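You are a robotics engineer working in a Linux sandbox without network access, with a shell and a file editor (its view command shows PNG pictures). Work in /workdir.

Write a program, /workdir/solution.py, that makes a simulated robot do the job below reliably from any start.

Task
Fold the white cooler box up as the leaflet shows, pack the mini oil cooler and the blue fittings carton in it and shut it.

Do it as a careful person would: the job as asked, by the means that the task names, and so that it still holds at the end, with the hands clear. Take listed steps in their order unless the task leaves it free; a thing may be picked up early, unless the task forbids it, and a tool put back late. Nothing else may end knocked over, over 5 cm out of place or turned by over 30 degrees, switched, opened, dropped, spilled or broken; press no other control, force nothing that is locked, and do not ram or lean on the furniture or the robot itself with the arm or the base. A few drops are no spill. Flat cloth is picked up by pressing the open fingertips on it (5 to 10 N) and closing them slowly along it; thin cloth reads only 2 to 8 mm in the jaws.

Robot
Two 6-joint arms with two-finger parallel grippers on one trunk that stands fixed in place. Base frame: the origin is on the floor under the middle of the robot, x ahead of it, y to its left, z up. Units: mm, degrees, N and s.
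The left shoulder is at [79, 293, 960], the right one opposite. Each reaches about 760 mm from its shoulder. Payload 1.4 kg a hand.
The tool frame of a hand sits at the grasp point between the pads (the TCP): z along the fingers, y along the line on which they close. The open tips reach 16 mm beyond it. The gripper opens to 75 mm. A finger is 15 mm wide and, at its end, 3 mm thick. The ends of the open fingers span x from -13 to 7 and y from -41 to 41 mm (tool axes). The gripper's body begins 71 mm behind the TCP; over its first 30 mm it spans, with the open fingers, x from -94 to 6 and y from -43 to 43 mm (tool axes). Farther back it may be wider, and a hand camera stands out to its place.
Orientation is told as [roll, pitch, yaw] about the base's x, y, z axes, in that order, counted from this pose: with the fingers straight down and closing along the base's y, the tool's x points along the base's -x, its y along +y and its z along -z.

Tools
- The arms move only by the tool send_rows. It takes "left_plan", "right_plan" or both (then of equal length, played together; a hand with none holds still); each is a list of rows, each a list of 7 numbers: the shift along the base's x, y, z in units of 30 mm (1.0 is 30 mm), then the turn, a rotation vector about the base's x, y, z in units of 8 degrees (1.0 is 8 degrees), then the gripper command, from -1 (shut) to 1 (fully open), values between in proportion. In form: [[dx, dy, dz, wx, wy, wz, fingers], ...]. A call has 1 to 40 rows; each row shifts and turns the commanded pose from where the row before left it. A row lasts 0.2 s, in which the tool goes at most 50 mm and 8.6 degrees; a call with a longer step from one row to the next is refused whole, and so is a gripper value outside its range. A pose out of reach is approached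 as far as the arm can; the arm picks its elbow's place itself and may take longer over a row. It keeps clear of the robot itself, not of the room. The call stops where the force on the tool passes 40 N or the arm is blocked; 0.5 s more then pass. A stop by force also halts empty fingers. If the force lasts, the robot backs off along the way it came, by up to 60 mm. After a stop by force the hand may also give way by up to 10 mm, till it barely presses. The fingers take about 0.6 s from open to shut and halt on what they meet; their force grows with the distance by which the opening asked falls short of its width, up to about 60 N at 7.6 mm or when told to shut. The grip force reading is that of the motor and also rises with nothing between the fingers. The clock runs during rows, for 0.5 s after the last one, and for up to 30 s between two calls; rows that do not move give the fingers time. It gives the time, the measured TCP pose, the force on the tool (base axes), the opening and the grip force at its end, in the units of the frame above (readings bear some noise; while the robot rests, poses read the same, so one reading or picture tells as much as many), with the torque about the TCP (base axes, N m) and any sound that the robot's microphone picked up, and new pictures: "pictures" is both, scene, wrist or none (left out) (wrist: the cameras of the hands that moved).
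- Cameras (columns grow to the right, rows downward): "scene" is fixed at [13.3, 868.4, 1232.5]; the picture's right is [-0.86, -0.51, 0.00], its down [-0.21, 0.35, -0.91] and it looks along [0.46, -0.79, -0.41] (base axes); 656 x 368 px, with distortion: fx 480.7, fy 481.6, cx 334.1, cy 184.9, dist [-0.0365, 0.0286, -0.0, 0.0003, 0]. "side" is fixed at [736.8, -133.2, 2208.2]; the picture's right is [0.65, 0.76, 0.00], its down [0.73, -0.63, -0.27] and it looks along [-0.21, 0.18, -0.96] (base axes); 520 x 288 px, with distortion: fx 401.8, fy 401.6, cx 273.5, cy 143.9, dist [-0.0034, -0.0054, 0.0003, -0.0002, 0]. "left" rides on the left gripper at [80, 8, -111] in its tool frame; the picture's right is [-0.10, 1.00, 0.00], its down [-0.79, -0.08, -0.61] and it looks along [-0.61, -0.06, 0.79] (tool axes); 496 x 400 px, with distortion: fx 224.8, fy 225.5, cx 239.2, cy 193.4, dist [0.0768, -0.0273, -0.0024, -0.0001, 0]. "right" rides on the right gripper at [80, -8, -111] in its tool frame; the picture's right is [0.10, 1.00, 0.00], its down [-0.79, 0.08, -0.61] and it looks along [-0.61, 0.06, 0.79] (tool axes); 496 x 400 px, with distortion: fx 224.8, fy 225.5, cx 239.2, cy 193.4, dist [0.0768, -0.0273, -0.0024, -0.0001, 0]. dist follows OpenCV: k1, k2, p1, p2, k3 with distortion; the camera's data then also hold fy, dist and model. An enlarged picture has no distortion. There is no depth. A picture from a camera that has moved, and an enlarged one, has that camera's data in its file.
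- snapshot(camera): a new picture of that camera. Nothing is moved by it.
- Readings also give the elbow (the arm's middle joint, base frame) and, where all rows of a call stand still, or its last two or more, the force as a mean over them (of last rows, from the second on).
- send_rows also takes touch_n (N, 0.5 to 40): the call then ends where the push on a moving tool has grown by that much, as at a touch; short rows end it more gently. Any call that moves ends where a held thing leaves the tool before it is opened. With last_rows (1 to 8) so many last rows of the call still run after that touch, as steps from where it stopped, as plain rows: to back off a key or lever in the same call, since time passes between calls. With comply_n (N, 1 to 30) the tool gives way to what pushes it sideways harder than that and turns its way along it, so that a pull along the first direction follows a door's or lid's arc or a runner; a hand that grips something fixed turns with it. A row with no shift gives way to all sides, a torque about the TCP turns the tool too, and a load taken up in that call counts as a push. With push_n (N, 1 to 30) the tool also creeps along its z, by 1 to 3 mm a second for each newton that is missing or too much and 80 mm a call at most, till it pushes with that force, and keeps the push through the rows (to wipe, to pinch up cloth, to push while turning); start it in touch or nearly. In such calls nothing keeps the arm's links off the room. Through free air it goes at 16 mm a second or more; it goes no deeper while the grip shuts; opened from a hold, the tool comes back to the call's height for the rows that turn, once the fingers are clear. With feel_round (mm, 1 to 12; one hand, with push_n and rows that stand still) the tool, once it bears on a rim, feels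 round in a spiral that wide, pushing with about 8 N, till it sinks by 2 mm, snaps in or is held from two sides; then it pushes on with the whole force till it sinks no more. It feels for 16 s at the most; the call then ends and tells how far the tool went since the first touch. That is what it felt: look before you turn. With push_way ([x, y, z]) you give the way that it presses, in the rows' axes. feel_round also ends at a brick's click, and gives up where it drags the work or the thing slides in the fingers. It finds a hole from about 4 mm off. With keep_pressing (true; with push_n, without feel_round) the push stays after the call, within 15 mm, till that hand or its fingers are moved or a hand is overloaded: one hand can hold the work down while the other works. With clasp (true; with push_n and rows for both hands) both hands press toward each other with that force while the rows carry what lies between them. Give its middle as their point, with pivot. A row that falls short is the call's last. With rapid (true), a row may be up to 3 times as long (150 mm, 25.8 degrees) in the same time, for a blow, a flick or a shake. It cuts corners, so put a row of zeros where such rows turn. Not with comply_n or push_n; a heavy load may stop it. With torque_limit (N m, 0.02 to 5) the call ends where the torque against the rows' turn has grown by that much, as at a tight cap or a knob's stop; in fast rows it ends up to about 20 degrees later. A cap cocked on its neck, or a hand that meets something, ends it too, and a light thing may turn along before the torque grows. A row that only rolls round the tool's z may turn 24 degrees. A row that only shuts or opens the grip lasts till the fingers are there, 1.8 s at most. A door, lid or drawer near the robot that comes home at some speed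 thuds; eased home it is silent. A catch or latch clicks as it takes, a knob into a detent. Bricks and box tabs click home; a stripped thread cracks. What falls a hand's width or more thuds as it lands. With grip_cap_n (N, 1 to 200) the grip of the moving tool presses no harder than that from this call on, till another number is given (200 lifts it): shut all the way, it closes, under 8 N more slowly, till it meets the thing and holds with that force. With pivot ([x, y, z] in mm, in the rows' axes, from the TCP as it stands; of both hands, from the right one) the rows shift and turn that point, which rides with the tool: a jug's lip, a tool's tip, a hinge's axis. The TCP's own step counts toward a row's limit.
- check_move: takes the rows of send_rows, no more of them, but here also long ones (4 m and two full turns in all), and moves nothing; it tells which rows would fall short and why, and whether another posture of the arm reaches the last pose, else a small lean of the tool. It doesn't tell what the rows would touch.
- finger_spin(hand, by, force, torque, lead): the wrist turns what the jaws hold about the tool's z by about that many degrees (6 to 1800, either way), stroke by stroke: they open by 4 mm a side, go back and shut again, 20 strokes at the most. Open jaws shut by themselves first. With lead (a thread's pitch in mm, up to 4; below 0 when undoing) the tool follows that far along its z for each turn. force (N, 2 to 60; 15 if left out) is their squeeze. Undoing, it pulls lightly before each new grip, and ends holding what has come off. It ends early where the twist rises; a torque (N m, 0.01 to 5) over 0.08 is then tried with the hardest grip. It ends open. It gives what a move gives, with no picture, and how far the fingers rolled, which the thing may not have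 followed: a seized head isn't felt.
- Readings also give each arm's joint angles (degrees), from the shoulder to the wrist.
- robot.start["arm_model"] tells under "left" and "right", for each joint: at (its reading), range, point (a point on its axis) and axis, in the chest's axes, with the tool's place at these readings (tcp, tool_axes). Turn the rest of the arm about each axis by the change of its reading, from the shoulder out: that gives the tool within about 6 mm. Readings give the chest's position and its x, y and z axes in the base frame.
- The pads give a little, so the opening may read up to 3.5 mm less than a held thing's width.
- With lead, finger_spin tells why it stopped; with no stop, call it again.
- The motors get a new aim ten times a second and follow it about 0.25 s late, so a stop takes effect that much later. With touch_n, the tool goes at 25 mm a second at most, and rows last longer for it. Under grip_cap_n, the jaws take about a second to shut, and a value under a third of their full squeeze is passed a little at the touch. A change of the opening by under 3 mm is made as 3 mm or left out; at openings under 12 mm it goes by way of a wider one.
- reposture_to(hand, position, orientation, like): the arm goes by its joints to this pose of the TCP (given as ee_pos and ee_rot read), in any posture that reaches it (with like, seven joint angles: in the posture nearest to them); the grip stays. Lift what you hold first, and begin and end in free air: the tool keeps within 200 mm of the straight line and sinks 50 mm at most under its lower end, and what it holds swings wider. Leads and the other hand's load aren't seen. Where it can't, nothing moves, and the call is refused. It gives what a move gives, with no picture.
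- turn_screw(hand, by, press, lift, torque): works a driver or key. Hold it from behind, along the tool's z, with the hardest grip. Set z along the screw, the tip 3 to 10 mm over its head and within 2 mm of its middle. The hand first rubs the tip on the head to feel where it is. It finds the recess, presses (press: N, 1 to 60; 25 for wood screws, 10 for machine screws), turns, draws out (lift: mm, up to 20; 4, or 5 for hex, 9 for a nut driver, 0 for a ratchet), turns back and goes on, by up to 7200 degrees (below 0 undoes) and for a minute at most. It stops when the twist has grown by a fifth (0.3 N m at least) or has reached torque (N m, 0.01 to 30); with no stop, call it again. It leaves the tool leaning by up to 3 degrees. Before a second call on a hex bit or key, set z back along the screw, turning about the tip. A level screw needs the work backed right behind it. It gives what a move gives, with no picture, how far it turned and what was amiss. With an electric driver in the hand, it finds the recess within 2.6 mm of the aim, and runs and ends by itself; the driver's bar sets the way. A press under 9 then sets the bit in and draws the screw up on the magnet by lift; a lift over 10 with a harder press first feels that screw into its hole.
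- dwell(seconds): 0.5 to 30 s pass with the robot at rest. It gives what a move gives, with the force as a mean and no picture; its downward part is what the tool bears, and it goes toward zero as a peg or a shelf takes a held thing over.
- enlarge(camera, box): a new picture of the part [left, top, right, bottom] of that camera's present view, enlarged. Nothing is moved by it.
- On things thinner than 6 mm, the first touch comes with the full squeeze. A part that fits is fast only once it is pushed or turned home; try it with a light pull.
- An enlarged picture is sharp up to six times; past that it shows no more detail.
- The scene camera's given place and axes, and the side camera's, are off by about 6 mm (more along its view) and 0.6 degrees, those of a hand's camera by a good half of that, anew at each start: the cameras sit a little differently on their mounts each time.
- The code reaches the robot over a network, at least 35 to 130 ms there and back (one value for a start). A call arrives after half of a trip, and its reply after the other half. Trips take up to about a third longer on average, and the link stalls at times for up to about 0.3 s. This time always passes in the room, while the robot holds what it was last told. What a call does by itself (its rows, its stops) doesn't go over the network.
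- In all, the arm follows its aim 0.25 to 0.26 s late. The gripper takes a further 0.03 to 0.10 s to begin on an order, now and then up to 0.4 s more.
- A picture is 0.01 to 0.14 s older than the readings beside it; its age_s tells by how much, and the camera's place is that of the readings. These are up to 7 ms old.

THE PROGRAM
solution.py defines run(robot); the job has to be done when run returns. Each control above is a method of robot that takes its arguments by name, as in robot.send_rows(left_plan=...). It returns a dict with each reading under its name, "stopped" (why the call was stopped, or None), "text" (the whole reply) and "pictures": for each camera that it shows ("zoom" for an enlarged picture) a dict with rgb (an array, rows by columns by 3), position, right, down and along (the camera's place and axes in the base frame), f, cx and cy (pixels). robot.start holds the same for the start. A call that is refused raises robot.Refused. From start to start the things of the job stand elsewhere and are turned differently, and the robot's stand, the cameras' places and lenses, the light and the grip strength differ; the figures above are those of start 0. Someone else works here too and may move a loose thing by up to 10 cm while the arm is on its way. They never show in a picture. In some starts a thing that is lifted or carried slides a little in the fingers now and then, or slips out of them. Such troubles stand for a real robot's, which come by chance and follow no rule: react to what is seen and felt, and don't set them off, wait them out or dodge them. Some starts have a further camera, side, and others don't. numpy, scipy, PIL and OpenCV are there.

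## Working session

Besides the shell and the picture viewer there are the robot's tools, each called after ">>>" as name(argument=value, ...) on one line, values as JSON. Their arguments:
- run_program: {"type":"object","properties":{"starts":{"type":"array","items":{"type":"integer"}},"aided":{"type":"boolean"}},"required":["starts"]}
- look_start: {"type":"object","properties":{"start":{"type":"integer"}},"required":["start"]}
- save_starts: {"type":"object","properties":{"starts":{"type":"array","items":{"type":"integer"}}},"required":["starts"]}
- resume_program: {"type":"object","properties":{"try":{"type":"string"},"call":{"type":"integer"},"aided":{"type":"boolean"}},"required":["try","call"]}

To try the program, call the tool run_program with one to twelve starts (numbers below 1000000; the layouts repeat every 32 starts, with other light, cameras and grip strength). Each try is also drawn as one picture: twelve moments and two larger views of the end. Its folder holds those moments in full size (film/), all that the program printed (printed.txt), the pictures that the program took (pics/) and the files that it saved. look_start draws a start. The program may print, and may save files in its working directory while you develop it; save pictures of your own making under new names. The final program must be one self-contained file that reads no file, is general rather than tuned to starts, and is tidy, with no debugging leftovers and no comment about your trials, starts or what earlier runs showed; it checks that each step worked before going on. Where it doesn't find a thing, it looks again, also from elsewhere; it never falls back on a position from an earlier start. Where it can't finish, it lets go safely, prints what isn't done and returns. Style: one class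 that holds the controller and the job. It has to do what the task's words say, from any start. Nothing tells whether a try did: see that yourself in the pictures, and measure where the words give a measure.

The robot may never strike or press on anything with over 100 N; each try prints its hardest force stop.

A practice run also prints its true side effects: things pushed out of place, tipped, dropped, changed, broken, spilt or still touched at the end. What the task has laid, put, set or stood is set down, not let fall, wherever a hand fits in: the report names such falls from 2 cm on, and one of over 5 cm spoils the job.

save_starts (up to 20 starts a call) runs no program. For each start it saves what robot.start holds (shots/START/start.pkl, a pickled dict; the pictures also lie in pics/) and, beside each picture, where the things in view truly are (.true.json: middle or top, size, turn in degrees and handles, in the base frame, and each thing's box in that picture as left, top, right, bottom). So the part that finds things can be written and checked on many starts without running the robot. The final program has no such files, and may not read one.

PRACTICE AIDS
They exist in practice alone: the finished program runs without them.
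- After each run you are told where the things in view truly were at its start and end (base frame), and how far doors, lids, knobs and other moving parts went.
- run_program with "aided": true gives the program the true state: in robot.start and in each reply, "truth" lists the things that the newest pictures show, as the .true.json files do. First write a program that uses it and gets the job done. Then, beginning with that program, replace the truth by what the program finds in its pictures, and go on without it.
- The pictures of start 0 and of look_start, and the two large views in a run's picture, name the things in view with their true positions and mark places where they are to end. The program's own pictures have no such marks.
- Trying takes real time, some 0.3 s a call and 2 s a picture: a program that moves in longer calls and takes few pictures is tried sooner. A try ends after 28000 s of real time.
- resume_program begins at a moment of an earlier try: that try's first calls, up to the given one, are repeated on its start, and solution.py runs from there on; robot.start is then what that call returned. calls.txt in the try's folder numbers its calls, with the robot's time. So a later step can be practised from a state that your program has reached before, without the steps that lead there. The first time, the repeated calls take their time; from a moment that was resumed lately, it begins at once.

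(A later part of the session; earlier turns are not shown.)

```bash
cd /workdir; wc src/*.py; cat src/a_geo.py
```

```text
  312  1422 20605 src/a_geo.py
   51   258  3510 src/b_const.py
   14    55   937 src/c_head.py
  178   823 14695 src/d_see.py
  100   537  6835 src/e_move.py
   59   329  4399 src/f_plan.py
  238  1121 21799 src/g_steps.py
  124   682  7891 src/h_job.py
 1076  5227 80671 total
"""Folds the flat blank into a box as its leaflet shows, packs the cooler and the carton, and shuts the lid.

Lengths are in mm, angles in degrees and forces in N. A pose is a 4 x 4 matrix. The box's own frame lies
in the middle of its base, with x towards its right side and y towards its lid.
"""
import itertools
from collections import ChainMap,Counter
from contextlib import suppress
from functools import lru_cache,partial
from operator import itemgetter
from types import SimpleNamespace

import cv2
import numpy as np
from scipy.spatial.transform import Rotation

# ---- Geometry

UP=np.array([0,0,1.])
ZERO=np.zeros(3)
def unit(v):
    v=np.asarray(v,float); return v/np.sqrt(v@v)
def norm(v): return np.linalg.norm(v,axis=-1)
def cross(a,b): return np.array([a[1]*b[2]-a[2]*b[1],a[2]*b[0]-a[0]*b[2],a[0]*b[1]-a[1]*b[0]])
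def cos_sin(angle): return np.cos(np.radians(angle)),np.sin(np.radians(angle))
def tan(angle): return np.tan(np.radians(angle))
def ramp(value,low,high): return np.clip((value-low)/(high-low),0,1)
def rot(vector): return cv2.Rodrigues(np.radians(np.asarray(vector,float)))[0]
def rotvec(R): return np.degrees(Rotation.from_matrix(R).as_rotvec())
def TF(R,p):
    T=np.eye(4); T[:3,:3]=R; T[:3,3]=p; return T
def shift(p): return TF(np.eye(3),p)
def inv(T): return TF(T[:3,:3].T,-T[:3,:3].T@T[:3,3])
def at(T,points): return np.asarray(points,float)@T[:3,:3].T+T[:3,3]
def about(point,vector):
    R=rot(vector); return TF(R,point-R@point)
def twist(x): return TF(rot(x[3:]),x[:3])
def untwist(T): return np.r_[T[:3,3],rotvec(T[:3,:3])]
def apart(A,B):
    """The distance and the angle between two poses."""
    return norm(A[:3,3]-B[:3,3]),norm(rotvec(A[:3,:3]@B[:3,:3].T))
def blend(A,B,t): return TF(rot(rotvec(B[:3,:3]@A[:3,:3].T)*t)@A[:3,:3],A[:3,3]*(1-t)+B[:3,3]*t)
def axes(z,x):
    z=unit(z); x=unit(x-z*(z@x)); return np.array([x,cross(z,x),z]).T
def distances(A,B): return np.sqrt(np.maximum((A*A).sum(1)[:,None]+(B*B).sum(1)-2*A@B.T,0))

# ---- The robot

HANDS=('left','right')
OTHER={'left':'right','right':'left'}
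SIDE={'left':1,'right':-1}
SHOULDER={h:np.array([60,SIDE[h]*300,960.]) for h in HANDS}
JOINT_AXIS=np.array([[0,0,1],[0,1,0],[0,1,0],[0,1,0],[0,0,-1],[1,0,0.]])
JOINT_POINT=np.array([[0,0,0],[20,0,0],[20,0,264],[265,0,324],[339,0,324],[339,0,324.]])
JOINT_ZERO=np.array([0,0,90,0,90,0.])
JOINT_SIGN={'left':np.array([-1,1,1,1,-1,-1.]),'right':np.ones(6)}
JOINT_LOW=np.array([-148,-88,2,-88,2,-118.])
JOINT_HIGH=np.array([173,118,175,88,178,118.])
STIFFNESS=np.array([80,80,80,10,10,10.])  # N m per radian
FRICTION=np.array([.25,.85,.55,.55,.5,.4])  # degrees by which a joint trails its command
TRAVEL=108  # how far a command may lie beyond the tool
LINK_MASS=np.array([0,1.4,1.,.45,.4,.6])
LINK_MIDDLE=np.array([[0,0,0],[20,0,130],[140,0,324],[320,0,340],[370,0,324],[410,0,324.]])
SCREW=np.array([np.block([[np.cross(np.eye(3),a),np.cross(p,a)[:,None]],[np.zeros(4)]]) for a,p in zip(JOINT_AXIS,JOINT_POINT)])
TOOL=TF([[0,0,1],[0,1,0],[-1,0,0]],(505.3,0,280))
DOWN=np.diag([-1.,1,-1])
TIP=np.array([0,0,16.])
# Spheres (x, y, z, radius) round a finger, the hand and the links.
FINGER=np.array([(0,2,5,9),(-10,5,-18,16),(-22,10,-45,23)])
PALM=np.array([(x,y*side,z,27) for x,y,z in((-15,22,-85),(-70,22,-85),(-44,40,-105)) for side in(1,-1)]+[(-44,0,-135,38),(82,0,-113,24),(35,0,-118,14)])
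ARM=np.array([(339,0,324,43),(339,0,380,40),(300,0,385,40),(265,0,324,50),(210,0,324,46),(150,0,324,41),(90,0,320,41.)])
ARM_LINK=[4,3,3,3,2,2,2]
def links(hand,q):
    a=np.radians((q-JOINT_ZERO)*JOINT_SIGN[hand])[:,None,None]; L=np.eye(4)+np.sin(a)*SCREW+(1-np.cos(a))*(SCREW@SCREW); L[0,:3,3]+=SHOULDER[hand]
    for j in range(1,6): L[j]=L[j-1]@L[j]
    return L
def on_links(L,points): return np.einsum('jab,jb->ja',L[:,:3,:3],points)+L[:,:3,3]
def joint_axes(hand,L): return np.einsum('jab,jb->aj',L[:,:3,:3],JOINT_AXIS)*JOINT_SIGN[hand]
def fk(hand,q): return links(hand,q)[5]@TOOL
def ik(hand,T):
    """The joint angles for a tool pose, or None if it is too far away."""
    R=T[:3,:3]; wrist=T[:3,3]-166.3*R[:,2]-44*R[:,0]-SHOULDER[hand]; swing=np.arctan2(wrist[1],wrist[0])
    M=rot(-UP*np.degrees(swing))@R@TOOL[:3,:3].T; yaw=np.arcsin(np.clip(-M[1,0],-1,1)); pitch=(np.arctan2(-M[2,0],M[0,0])+np.pi/2)%(2*np.pi)-np.pi/2
    M=(rot([0,np.degrees(pitch),0])@rot(-UP*np.degrees(yaw))).T@M
    out,up=np.hypot(*wrist[:2])-20-74*np.cos(pitch),wrist[2]+74*np.sin(pitch); upper,fore=264,np.hypot(245,60)
    cosine=(out**2+up**2-upper**2-fore**2)/(2*upper*fore)
    if abs(cosine)>1: return None
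    bend=np.arccos(cosine); shoulder=np.arctan2(out,up)-np.arctan2(fore*np.sin(bend),upper+fore*cosine); elbow=bend-np.arctan2(245,60)
    return np.degrees([swing,shoulder,elbow,pitch-shoulder-elbow,yaw,np.arctan2(M[2,1],M[1,1])])*JOINT_SIGN[hand]+JOINT_ZERO
def weight_torques(hand,q):
    L=links(hand,q); a=joint_axes(hand,L); outer=lambda v:np.cumsum(v[::-1],0)[::-1]
    lever=outer(on_links(L,LINK_MIDDLE)*LINK_MASS[:,None])-on_links(L,JOINT_POINT)*outer(LINK_MASS)[:,None]
    return -9.81e-3*(lever[:,1]*a[0]-lever[:,0]*a[1])
def jacobian(hand,q,point):
    L=links(hand,q); a=joint_axes(hand,L)
    return np.vstack([cross(a,(at(L[5]@TOOL,point)-on_links(L,JOINT_POINT)).T)/1000,a])
def strain(hand,q,point,force,moment=ZERO):
    """How far the soft joints' command has to lie beyond them to exert a force."""
    return np.degrees(jacobian(hand,q,point).T@np.r_[force,moment]/STIFFNESS)
def slack(q): return min((q-JOINT_LOW).min(),(JOINT_HIGH-q).min(),q[2]-18)
def spheres(hand,q,width):
    L=links(hand,q); finger=FINGER+(0,width/2,0,0); S=np.vstack([finger,finger*(1,-1,1,1),PALM]); S[:,:3]=at(L[5]@TOOL,S[:,:3])
    return np.vstack([S,np.c_[on_links(L[ARM_LINK],ARM[:,:3]),ARM[:,3]]])
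def gap(A,B): return (distances(A[:,:3],B[:,:3])-A[:,None,3]-B[:,3]).min()
def off_platform(S): return (np.hypot(np.maximum(S[:,0]-160,0),np.maximum(S[:,2]-845,0))-S[:,3]).min()
@lru_cache
def skin(width):
    """Points on the hand's outline, in the tool frame."""
    finger=np.vstack([np.linspace(a,b,7) for a,b in(((6.5,3,16),(6.5,21,-50)),((-5,3,16),(-75,10,-55)),((0,3,16),(-35,18,-55)))])+(0,width/2,0)
    body=[(x,y,z) for x in(6,-27,-60,-94) for y,z in((15,-71),(45,-71),(67,-95))]
    half=np.vstack([finger,body,[(104,8,-115),(82,20,-95),(-44,50,-160),(6,0,-160),(-94,0,-160)]]); return np.vstack([half,half*(1,-1,1)])
def clearance(T,width,points):
    """About how far the nearest of these points is from the hand."""
    x,y,z=at(inv(T),points).T; y=abs(y); depth=16-z; thick=3+.16*depth+.2*np.clip(depth-25,0,40)
    finger=np.max([-depth,depth-87,x-6.5,(-5-depth-x)*.7,width/2-y,y-width/2-thick],0); body=np.max([z+71,-200-z,x-6.5,-94-x,y-np.clip(-26-z,45,67)],0)
    camera=np.sqrt((x-np.clip(x,0,82))**2+y**2+(z+113)**2)-np.where(x>55,24,12)
    return min(finger.min(),body.min(),camera.min())
def tool_pose(reading,hand): return TF(Rotation.from_euler('xyz',reading[hand+'_ee_rot'],degrees=True).as_matrix()@DOWN,reading[hand+'_ee_pos'])
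def pose(point,R,contact=TIP):
    """The tool pose with these axes that has its contact point at a given place."""
    return TF(R,np.asarray(point,float)-R@contact)
def corner(R,way):
    """The point of the shut fingertips that lies foremost along a direction."""
    corners=np.array([(x,y,15.5) for x in(5.5,-4) for y in(2.5,-2.5)]); lead=corners@R.T@way; weight=np.exp((lead-lead.max())/.7)
    return weight@corners/weight.sum()
def leading(R,way,depth):
    """The tip, set forward to where the shut fingers meet an edge that they push along a direction, so far up."""
    corners=np.array([(x,y*(3+.16*d),-d) for d in(0,depth) for x in(6.5,-5-d) for y in(1,-1)]); way=R.T@way
    return TIP+way*(corners@way).max()
def leaning(hand,point,lean,roll=0,swing=0):
    """Tool axes for work at a point, with the fingers leaning away from the shoulder."""
    out=rot(UP*swing)@unit((point-SHOULDER[hand])*(1,1,0)); cos,sin=cos_sin(lean)
    return axes(out*sin-UP*cos,-out)@rot(UP*roll)
def raised(hand,T,height):
    """A pose above another, leaning as much more as the arm needs to get there."""
    tip=at(T,TIP)+UP*height; axis=unit(cross(tip-SHOULDER[hand],UP))
    for lean in range(0,60,3):
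        goal=pose(tip,rot(axis*lean)@T[:3,:3]); q=ik(hand,goal)
        if q is not None and q[2]>34 and q[3]>-84: return goal
    return shift(UP*height)@T
PARK={h:pose((370,SIDE[h]*320,900),DOWN) for h in HANDS}
LOOKOUTS=[{h:pose((x,SIDE[h]*y,z),axes((tan(ahead),-SIDE[h]*tan(inward),-1),(-1,0,0))@rot(UP*SIDE[h]*roll)) for h in HANDS}
          for x,y,z,ahead,inward,roll in((315,170,980,0,4,0),(330,170,980,0,-4,-70),(400,200,1030,15,6,-12),(380,290,970,4,6,50))]
class Key:
    """A wanted tool pose with an opening, and the force and moment that its contact point is to exert (if firm, in full)."""
    def __init__(s,T,force=ZERO,width=0,contact=TIP,rows=1,moment=ZERO,shut=False,firm=False):
        s.T,s.width,s.rows,s.shut,s.firm=T,width,rows,shut,firm; s.force,s.contact,s.moment=np.array([force,contact,moment],float)
    def but(s,**changes): return Key(**{**vars(s),'rows':1,**changes})
    def slack(s,**changes): return s.but(force=ZERO,moment=ZERO,**changes)
    def towards(s,goal,t):
        mixed={n:getattr(s,n)*(1-t)+getattr(goal,n)*t for n in('force','width','contact','moment')}
        return Key(blend(s.T,goal.T,t),shut=goal.shut,**mixed)
def pressing(point,R,force=ZERO,**more):
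    """A key that has the lowest corner of the shut fingertips at a point."""
    contact=corner(R,-UP); return Key(pose(point,R,contact),force,0,contact,**more)
def touch_down(key): return [key.slack(T=shift(UP*14)@key.T),key.but(force=-1.5*UP,rows=4),key.but(rows=3)]
def bearable(hand,key,press):
    """The downward force, up to the one wanted, that the soft joints give within their travel."""
    q=ik(hand,key.T)
    if q is None: return 0
    give=apart(fk(hand,q+strain(hand,q,key.contact,-20*UP)),key.T)[0]/20
    return min(press,(TRAVEL+4)/give,13000/norm((key.T[:3,3]-SHOULDER[hand])[:2]))
def variants(make,*arguments,**choices):
    """All ways of calling make, as (cost, call). Each choice maps its values to what they cost."""
    found=[]
    for combination in itertools.product(*(choice.items() for choice in choices.values())):
        values,costs=zip(*combination); found.append((sum(costs),partial(make,*arguments,**dict(zip(choices,values)))))
    return found
def spread(cost,*values):
    """A choice between zero and these values both ways, at a cost for each unit."""
    return {0:0,**{value*sign:value*cost for value in values for sign in(1,-1)}}
EITHER={1:0,-1:0}
def label(hand,make): return str((hand,make.func.__name__,make.args,make.keywords))
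class Trouble(Exception):
    """A step did not go as planned and is to be tried again."""
class Slipped(Trouble):
    """What the fingers held has left them."""
class NoRoom(Trouble):
    """No posture has room for a step."""
class Unfinished(Exception):
    """The job can't go on."""

# ---- The blank and the goods

TABLE=740.
# Panel: (parent, a point on the crease, the way out across it). RS is the right side, RF and RB its front and
# back ears, RW the lid's right wing (L: left), FW the front wall, WT the wall top, IW the inner wall, BW the
# back wall and TK the tuck flap.
HINGE={'RS':(None,(91.5,0),(1,0)),'LS':(None,(-91.5,0),(-1,0)),
 'RF':('RS',(115,-68.2),(0,-1)),'RB':('RS',(115,68.2),(0,1)),'LF':('LS',(-115,-68.2),(0,-1)),'LB':('LS',(-115,68.2),(0,1)),
 'FW':(None,(0,-71.6),(0,-1)),'WT':('FW',(0,-116.7),(0,-1)),'IW':('WT',(0,-123.5),(0,-1)),
 'BW':(None,(0,71.5),(0,1)),'LID':('BW',(0,116.5),(0,1)),'RW':('LID',(87.1,195),(1,0)),'LW':('LID',(-87.1,195),(-1,0)),'TK':('LID',(0,249.7),(0,1))}
PANELS=[None,*HINGE]
def mirror(outline): return [(-x,y) for x,y in outline[::-1]]
def whole(half): return half+mirror(half)
SHAPE={None:whole([(91.5,-71.6),(91.5,71.5)]),'RS':[(91.5,-68.2),(136.5,-68.2),(136.5,68.2),(91.5,68.2)],
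 'RF':[(95,-127),(124.4,-127),(134.4,-107),(134.4,-68.2),(95,-68.2)],'RB':[(95,68.2),(134.4,68.2),(134.4,101),(124.3,120.4),(95,120.4)],
 'FW':whole([(92.9,-116.7),(92.9,-71.6)]),'WT':whole([(88.4,-123.5),(88.4,-116.7)]),'IW':whole([(85.4,-166.6),(88.3,-123.5)]),
 'BW':whole([(92.9,71.5),(92.9,116.5)]),'LID':whole([(87.1,116.5),(87.1,249.7)]),'TK':whole([(81.5,249.7),(70,286)]),
 'RW':[(87.1,123.3),(94.4,124.7),(100.2,128.3),(109,137.3),(116.3,148.7),(123.8,163.5),(123.8,228.2),(87.1,243)]}
SHAPE.update({'L'+part:mirror(SHAPE['R'+part]) for part in'SFBW'})
TAB=[(35.3,-169.6),(65.5,-169.6),(68,-166.6),(33,-166.6)]
SLOT=[(31.7,-68),(69,-68),(69,-62.7),(31.7,-62.7)]
# Convex pieces as (panel, outline, whether its faces are white).
PIECES=[(n,SHAPE[n],True) for n in PANELS]+[('IW',TAB,True),('IW',mirror(TAB),True),(None,SLOT,False),(None,mirror(SLOT),False)]
MIDDLE=shift((0,55,0))
# Card springs back, so each flap is bent this far. The tuck flap is to stay sprung, which holds the lid shut.
OVERBEND={'RS':149,'LS':149,'RW':160,'LW':160,'TK':98}
# The folds that stay once the tabs are home, those of the shut lid, and those to which each springs if it is let go too soon.
LOCKED={'FW':90,'WT':80,'IW':99,'RS':89,'LS':89,'RF':90,'LF':90}
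UNROLLED=[{'FW':50,'WT':38,'IW':inner} for inner in(10,25,40,55,70)]
SHUT={'BW':88,'LID':93,'TK':86}
SPRUNG=[{'BW':48,'LID':lid,'TK':54} for lid in(20,30,40)]
SPAN={'RS':48,'LS':48,'RW':20,'LW':20,'TK':30,'WT':22}
# Places (x, y, yaw) of the box at which the arms reach what each part of the job needs.
FOR_SIDE={'RS':[(365,30,-55),(355,75,-50),(380,215,-105),(355,-10,-62)],'LS':[(365,150,-90),(375,215,-80),(375,90,-102),(428,-20,-46)]}
FOR_FRONT=[(360,10,8),(352,35,9)]
FOR_WINGS=[(530,0,50),(535,25,53),(528,70,54),(535,110,58)]
FOR_LID=[(410,10,10),(410,50,10)]
COOLER,CARTON='mini oil cooler','blue fittings carton'
SIZE={COOLER:(140,48,26),CARTON:(80,34,26)}
BERTH={COOLER:shift((0,25,1.5)),CARTON:shift((-25,-28,1.5))}
def lying(x,y,yaw,z=TABLE+1.5): return TF(rot(UP*yaw),(x,y,z))
def between(box,goal,t): return blend(box@MIDDLE,goal@MIDDLE,t)@inv(MIDDLE)
def planar(T): return np.array([T[0,3],T[1,3],np.degrees(np.arctan2(T[1,0],T[0,0]))])
def chain(name): return [] if name is None else chain(HINGE[name][0])+[name]
def crease(name):
    """A point on a crease, the way out across it and its axis, in the flat blank."""
    _,point,out=HINGE[name]; out=np.r_[out,0.]; return np.r_[point,0.],out,cross(out,UP)
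def flap_length(name):
    """How far a flap reaches from its crease; the wall top counts as one flap with the inner wall."""
    point,out,_=crease(name); return max((np.array(SHAPE['IW' if name=='WT' else name])-point[:2])@out[:2])
def panel(name,folds):
    """Where a panel of the flat blank goes when the creases are bent by these angles."""
    if name is None: return np.eye(4)
    point,_,axis=crease(name); return panel(HINGE[name][0],folds)@about(point,axis*folds.get(name,0))
def borders(outline):
    """Start, end and outward normal of each of an outline's edges."""
    corners=np.pad(np.array(outline,float),((0,0),(0,1)))
    return [(a,b,unit(cross(b-a,UP))) for a,b in zip(corners,np.roll(corners,-1,0))]
def rim(outline,step): return np.vstack([np.linspace(a,b,int(norm(b-a)/step)+1,endpoint=False) for a,b,_ in borders(outline)])
def rectangle(length,width): return whole([(length/2,-width/2),(length/2,width/2)])
RIM={n:rim(SHAPE[n],9) for n in PANELS}
def cloud(folds,names=PANELS): return np.vstack([at(panel(n,folds),RIM[n]) for n in names])
def is_crease(name,a,b):
    joined=[crease(n) for n in HINGE if name in(n,HINGE[n][0])]
    return any(abs((a-point)@out)+abs((b-point)@out)<.5 for point,out,_ in joined)
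def slabs():
    """The planes that bound each piece, and whether they show white."""
    planes=np.tile([0,0,1.,-99],(len(PIECES),10,1)); white=np.zeros(planes.shape[:2],bool)
    for i,(name,outline,card) in enumerate(PIECES):
        half=1.5 if card else 1.6; faces=[((0,0,1,-half),card),((0,0,-1,-half),card)]
        faces+=[((*out,-out@a),card and is_crease(name,a,b)) for a,b,out in borders(outline)]
        planes[i,:len(faces)],white[i,:len(faces)]=zip(*faces)
    return planes,white
def edges():
    """Points along the cut edges and the creases' outsides: their places, outward normals and panels."""
    found=[]
    for name,outline,_ in PIECES:
        for a,b,out in borders(outline):
            step,faces=(8,[-1.5]) if is_crease(name,a,b) else(5,[1.5,-1.5]); count=int((norm(b-a)-1)/step)
            found+=[(a+(b-a)*(i+.5)/count+UP*z,out,PANELS.index(name)) for i in range(count) for z in faces]
    return map(np.array,zip(*found))
PLANES,PLANE_WHITE=slabs()
EDGE,EDGE_OUT,EDGE_PANEL=edges()
PIECE_PANEL=[PANELS.index(name) for name,_,_ in PIECES]
MOVES=np.array([[hinge in chain(name) for hinge in HINGE] for name in PANELS])
def cast(frames,eye,rays):
    """How far rays go before they meet the box, and whether they meet white card there."""
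    local=np.linalg.inv(frames)[PIECE_PANEL]; planes=(PLANES@local).astype('f4')
    height=planes@np.r_[eye,1].astype('f4'); slope=planes[...,:3]@rays.T.astype('f4'); reach=-height[...,None]/np.where(slope==0,1e-9,slope)
    enter=np.where(slope<0,reach,0); near=enter.max(1); near[near>np.where(slope<0,np.inf,reach).min(1)]=np.inf
    piece,ray=near.argmin(0),np.arange(len(rays)); depth=near[piece,ray]
    return depth,PLANE_WHITE[piece,enter[piece,:,ray].argmax(1)]&np.isfinite(depth)

# ---- Pictures

def camera_pose(camera): return TF(np.c_[camera['right'],camera['down'],camera['along']],camera['position'])
def project(camera,points):
    z=np.maximum(points[...,2],1); x,y=points[...,0]/z,points[...,1]/z
    if 'dist' in camera:
        k1,k2,p1,p2,k3=map(float,camera['dist']); r2=np.minimum(x*x+y*y,2.6); scale=1+r2*(k1+r2*(k2+r2*k3))
        x,y=x*scale+2*p1*x*y+p2*(r2+2*x*x),y*scale+p1*(r2+2*y*y)+2*p2*x*y
    return np.stack([camera['cx']+camera['f']*x,camera['cy']+camera.get('fy',camera['f'])*y],-1)
def gradient(camera,points):
    """How the pixels of points in the camera's frame move with them."""
    return np.stack([project(camera,points+step)-project(camera,points-step) for step in np.eye(3)*.5],-1)
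def sample(image,pixels):
    flat=pixels.reshape(-1,2).astype('f4'); padded=np.pad(flat,((0,1024-len(flat)%1024),(0,0))).reshape(-1,1024,2)
    return cv2.remap(image,padded,None,cv2.INTER_LINEAR).ravel()[:len(flat)].reshape(pixels.shape[:-1])
def fill(image,pixels,value=1): cv2.fillConvexPoly(image,cv2.convexHull(np.clip(pixels,-9999,9999).round().astype('i4')),value)
def grown(mask,radius): return cv2.dilate(mask.astype('u1'),cv2.getStructuringElement(cv2.MORPH_ELLIPSE,(2*radius+1,)*2))>0
def hand_mask(camera,tool,width):
    """The pixels that a hand covers in its own camera, given the tool's pose in that camera."""
    mask=np.zeros(camera['rgb'].shape[:2],'u1'); knuckle=[(6.5,0,-10),(6.5,7,-10),(-30,0,-10),(-30,5,-10)]
    for side,part in itertools.product((1,-1),([(6.5,0,16),(-5,0,16),(6.5,3,16),(-5,3,16)],[(6.5,0,-62),(6.5,23,-62),(6.5,23,-48),(-94,0,-62),(-94,10,-62)])):
        fill(mask,project(camera,at(tool,(np.array(knuckle+part)+(0,width/2,0))*(1,side,1))))
    fill(mask,project(camera,at(tool,list(itertools.product((6,-94),(-60,60),(-60,-100))))))
    return mask
def colours(rgb,card):
    """How much each pixel looks like card, wood and so on, given the colour that card has in this camera."""
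    rgb=cv2.GaussianBlur((rgb/card).astype('f4'),(0,0),.7)
    r,g,b=np.moveaxis(rgb+.03,2,0); warm,red=np.log(r/b),np.log(r/g); least=rgb.min(2); white=np.maximum(least-.8*(rgb.max(2)-least),0)
    return {'white':white,'card':ramp(white,.22,.42),'wood':ramp(warm,.25,.4)*ramp(red,.08,.16)*ramp(red,.8,.6)*ramp(red/np.maximum(warm,.1),.25,.33),
            'blue':ramp(-warm,.45,.85),'red':ramp(red,.65,1.),'dark':ramp(rgb.max(2),.36,.18)*ramp(abs(warm),.6,.35),'grey':ramp(abs(warm),.42,.22)}
def find_edges(image,pixels,normals,reach):
    """The best step from light to dark along each normal: its offset, and its contrast from 0 to 1."""
    steps=np.arange(-reach-2.5,reach+2.51,.5); values=sample(image,pixels[:,None]+normals[:,None]*steps[:,None])
    contrast=(values[:,:-8]-values[:,8:])/np.maximum(values[:,:-8],.25); fall=values[:,2:-6]-values[:,6:-2]; steps=steps[4:-4]
    peak=(fall[:,1:-1]>=fall[:,:-2])&(fall[:,1:-1]>fall[:,2:]); merit=peak*np.minimum(contrast[:,1:-1],.6)*np.exp(-(steps[1:-1]/(reach+1))**2)
    i,k=np.arange(len(pixels)),merit.argmax(1)+1; a,b,c=fall[i,k-1],fall[i,k],fall[i,k+1]
    return steps[k]+.5*np.clip(.5*(a-c)/np.minimum(a-2*b+c,-1e-6),-1,1),contrast[i,k]*peak[i,k-1]
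```

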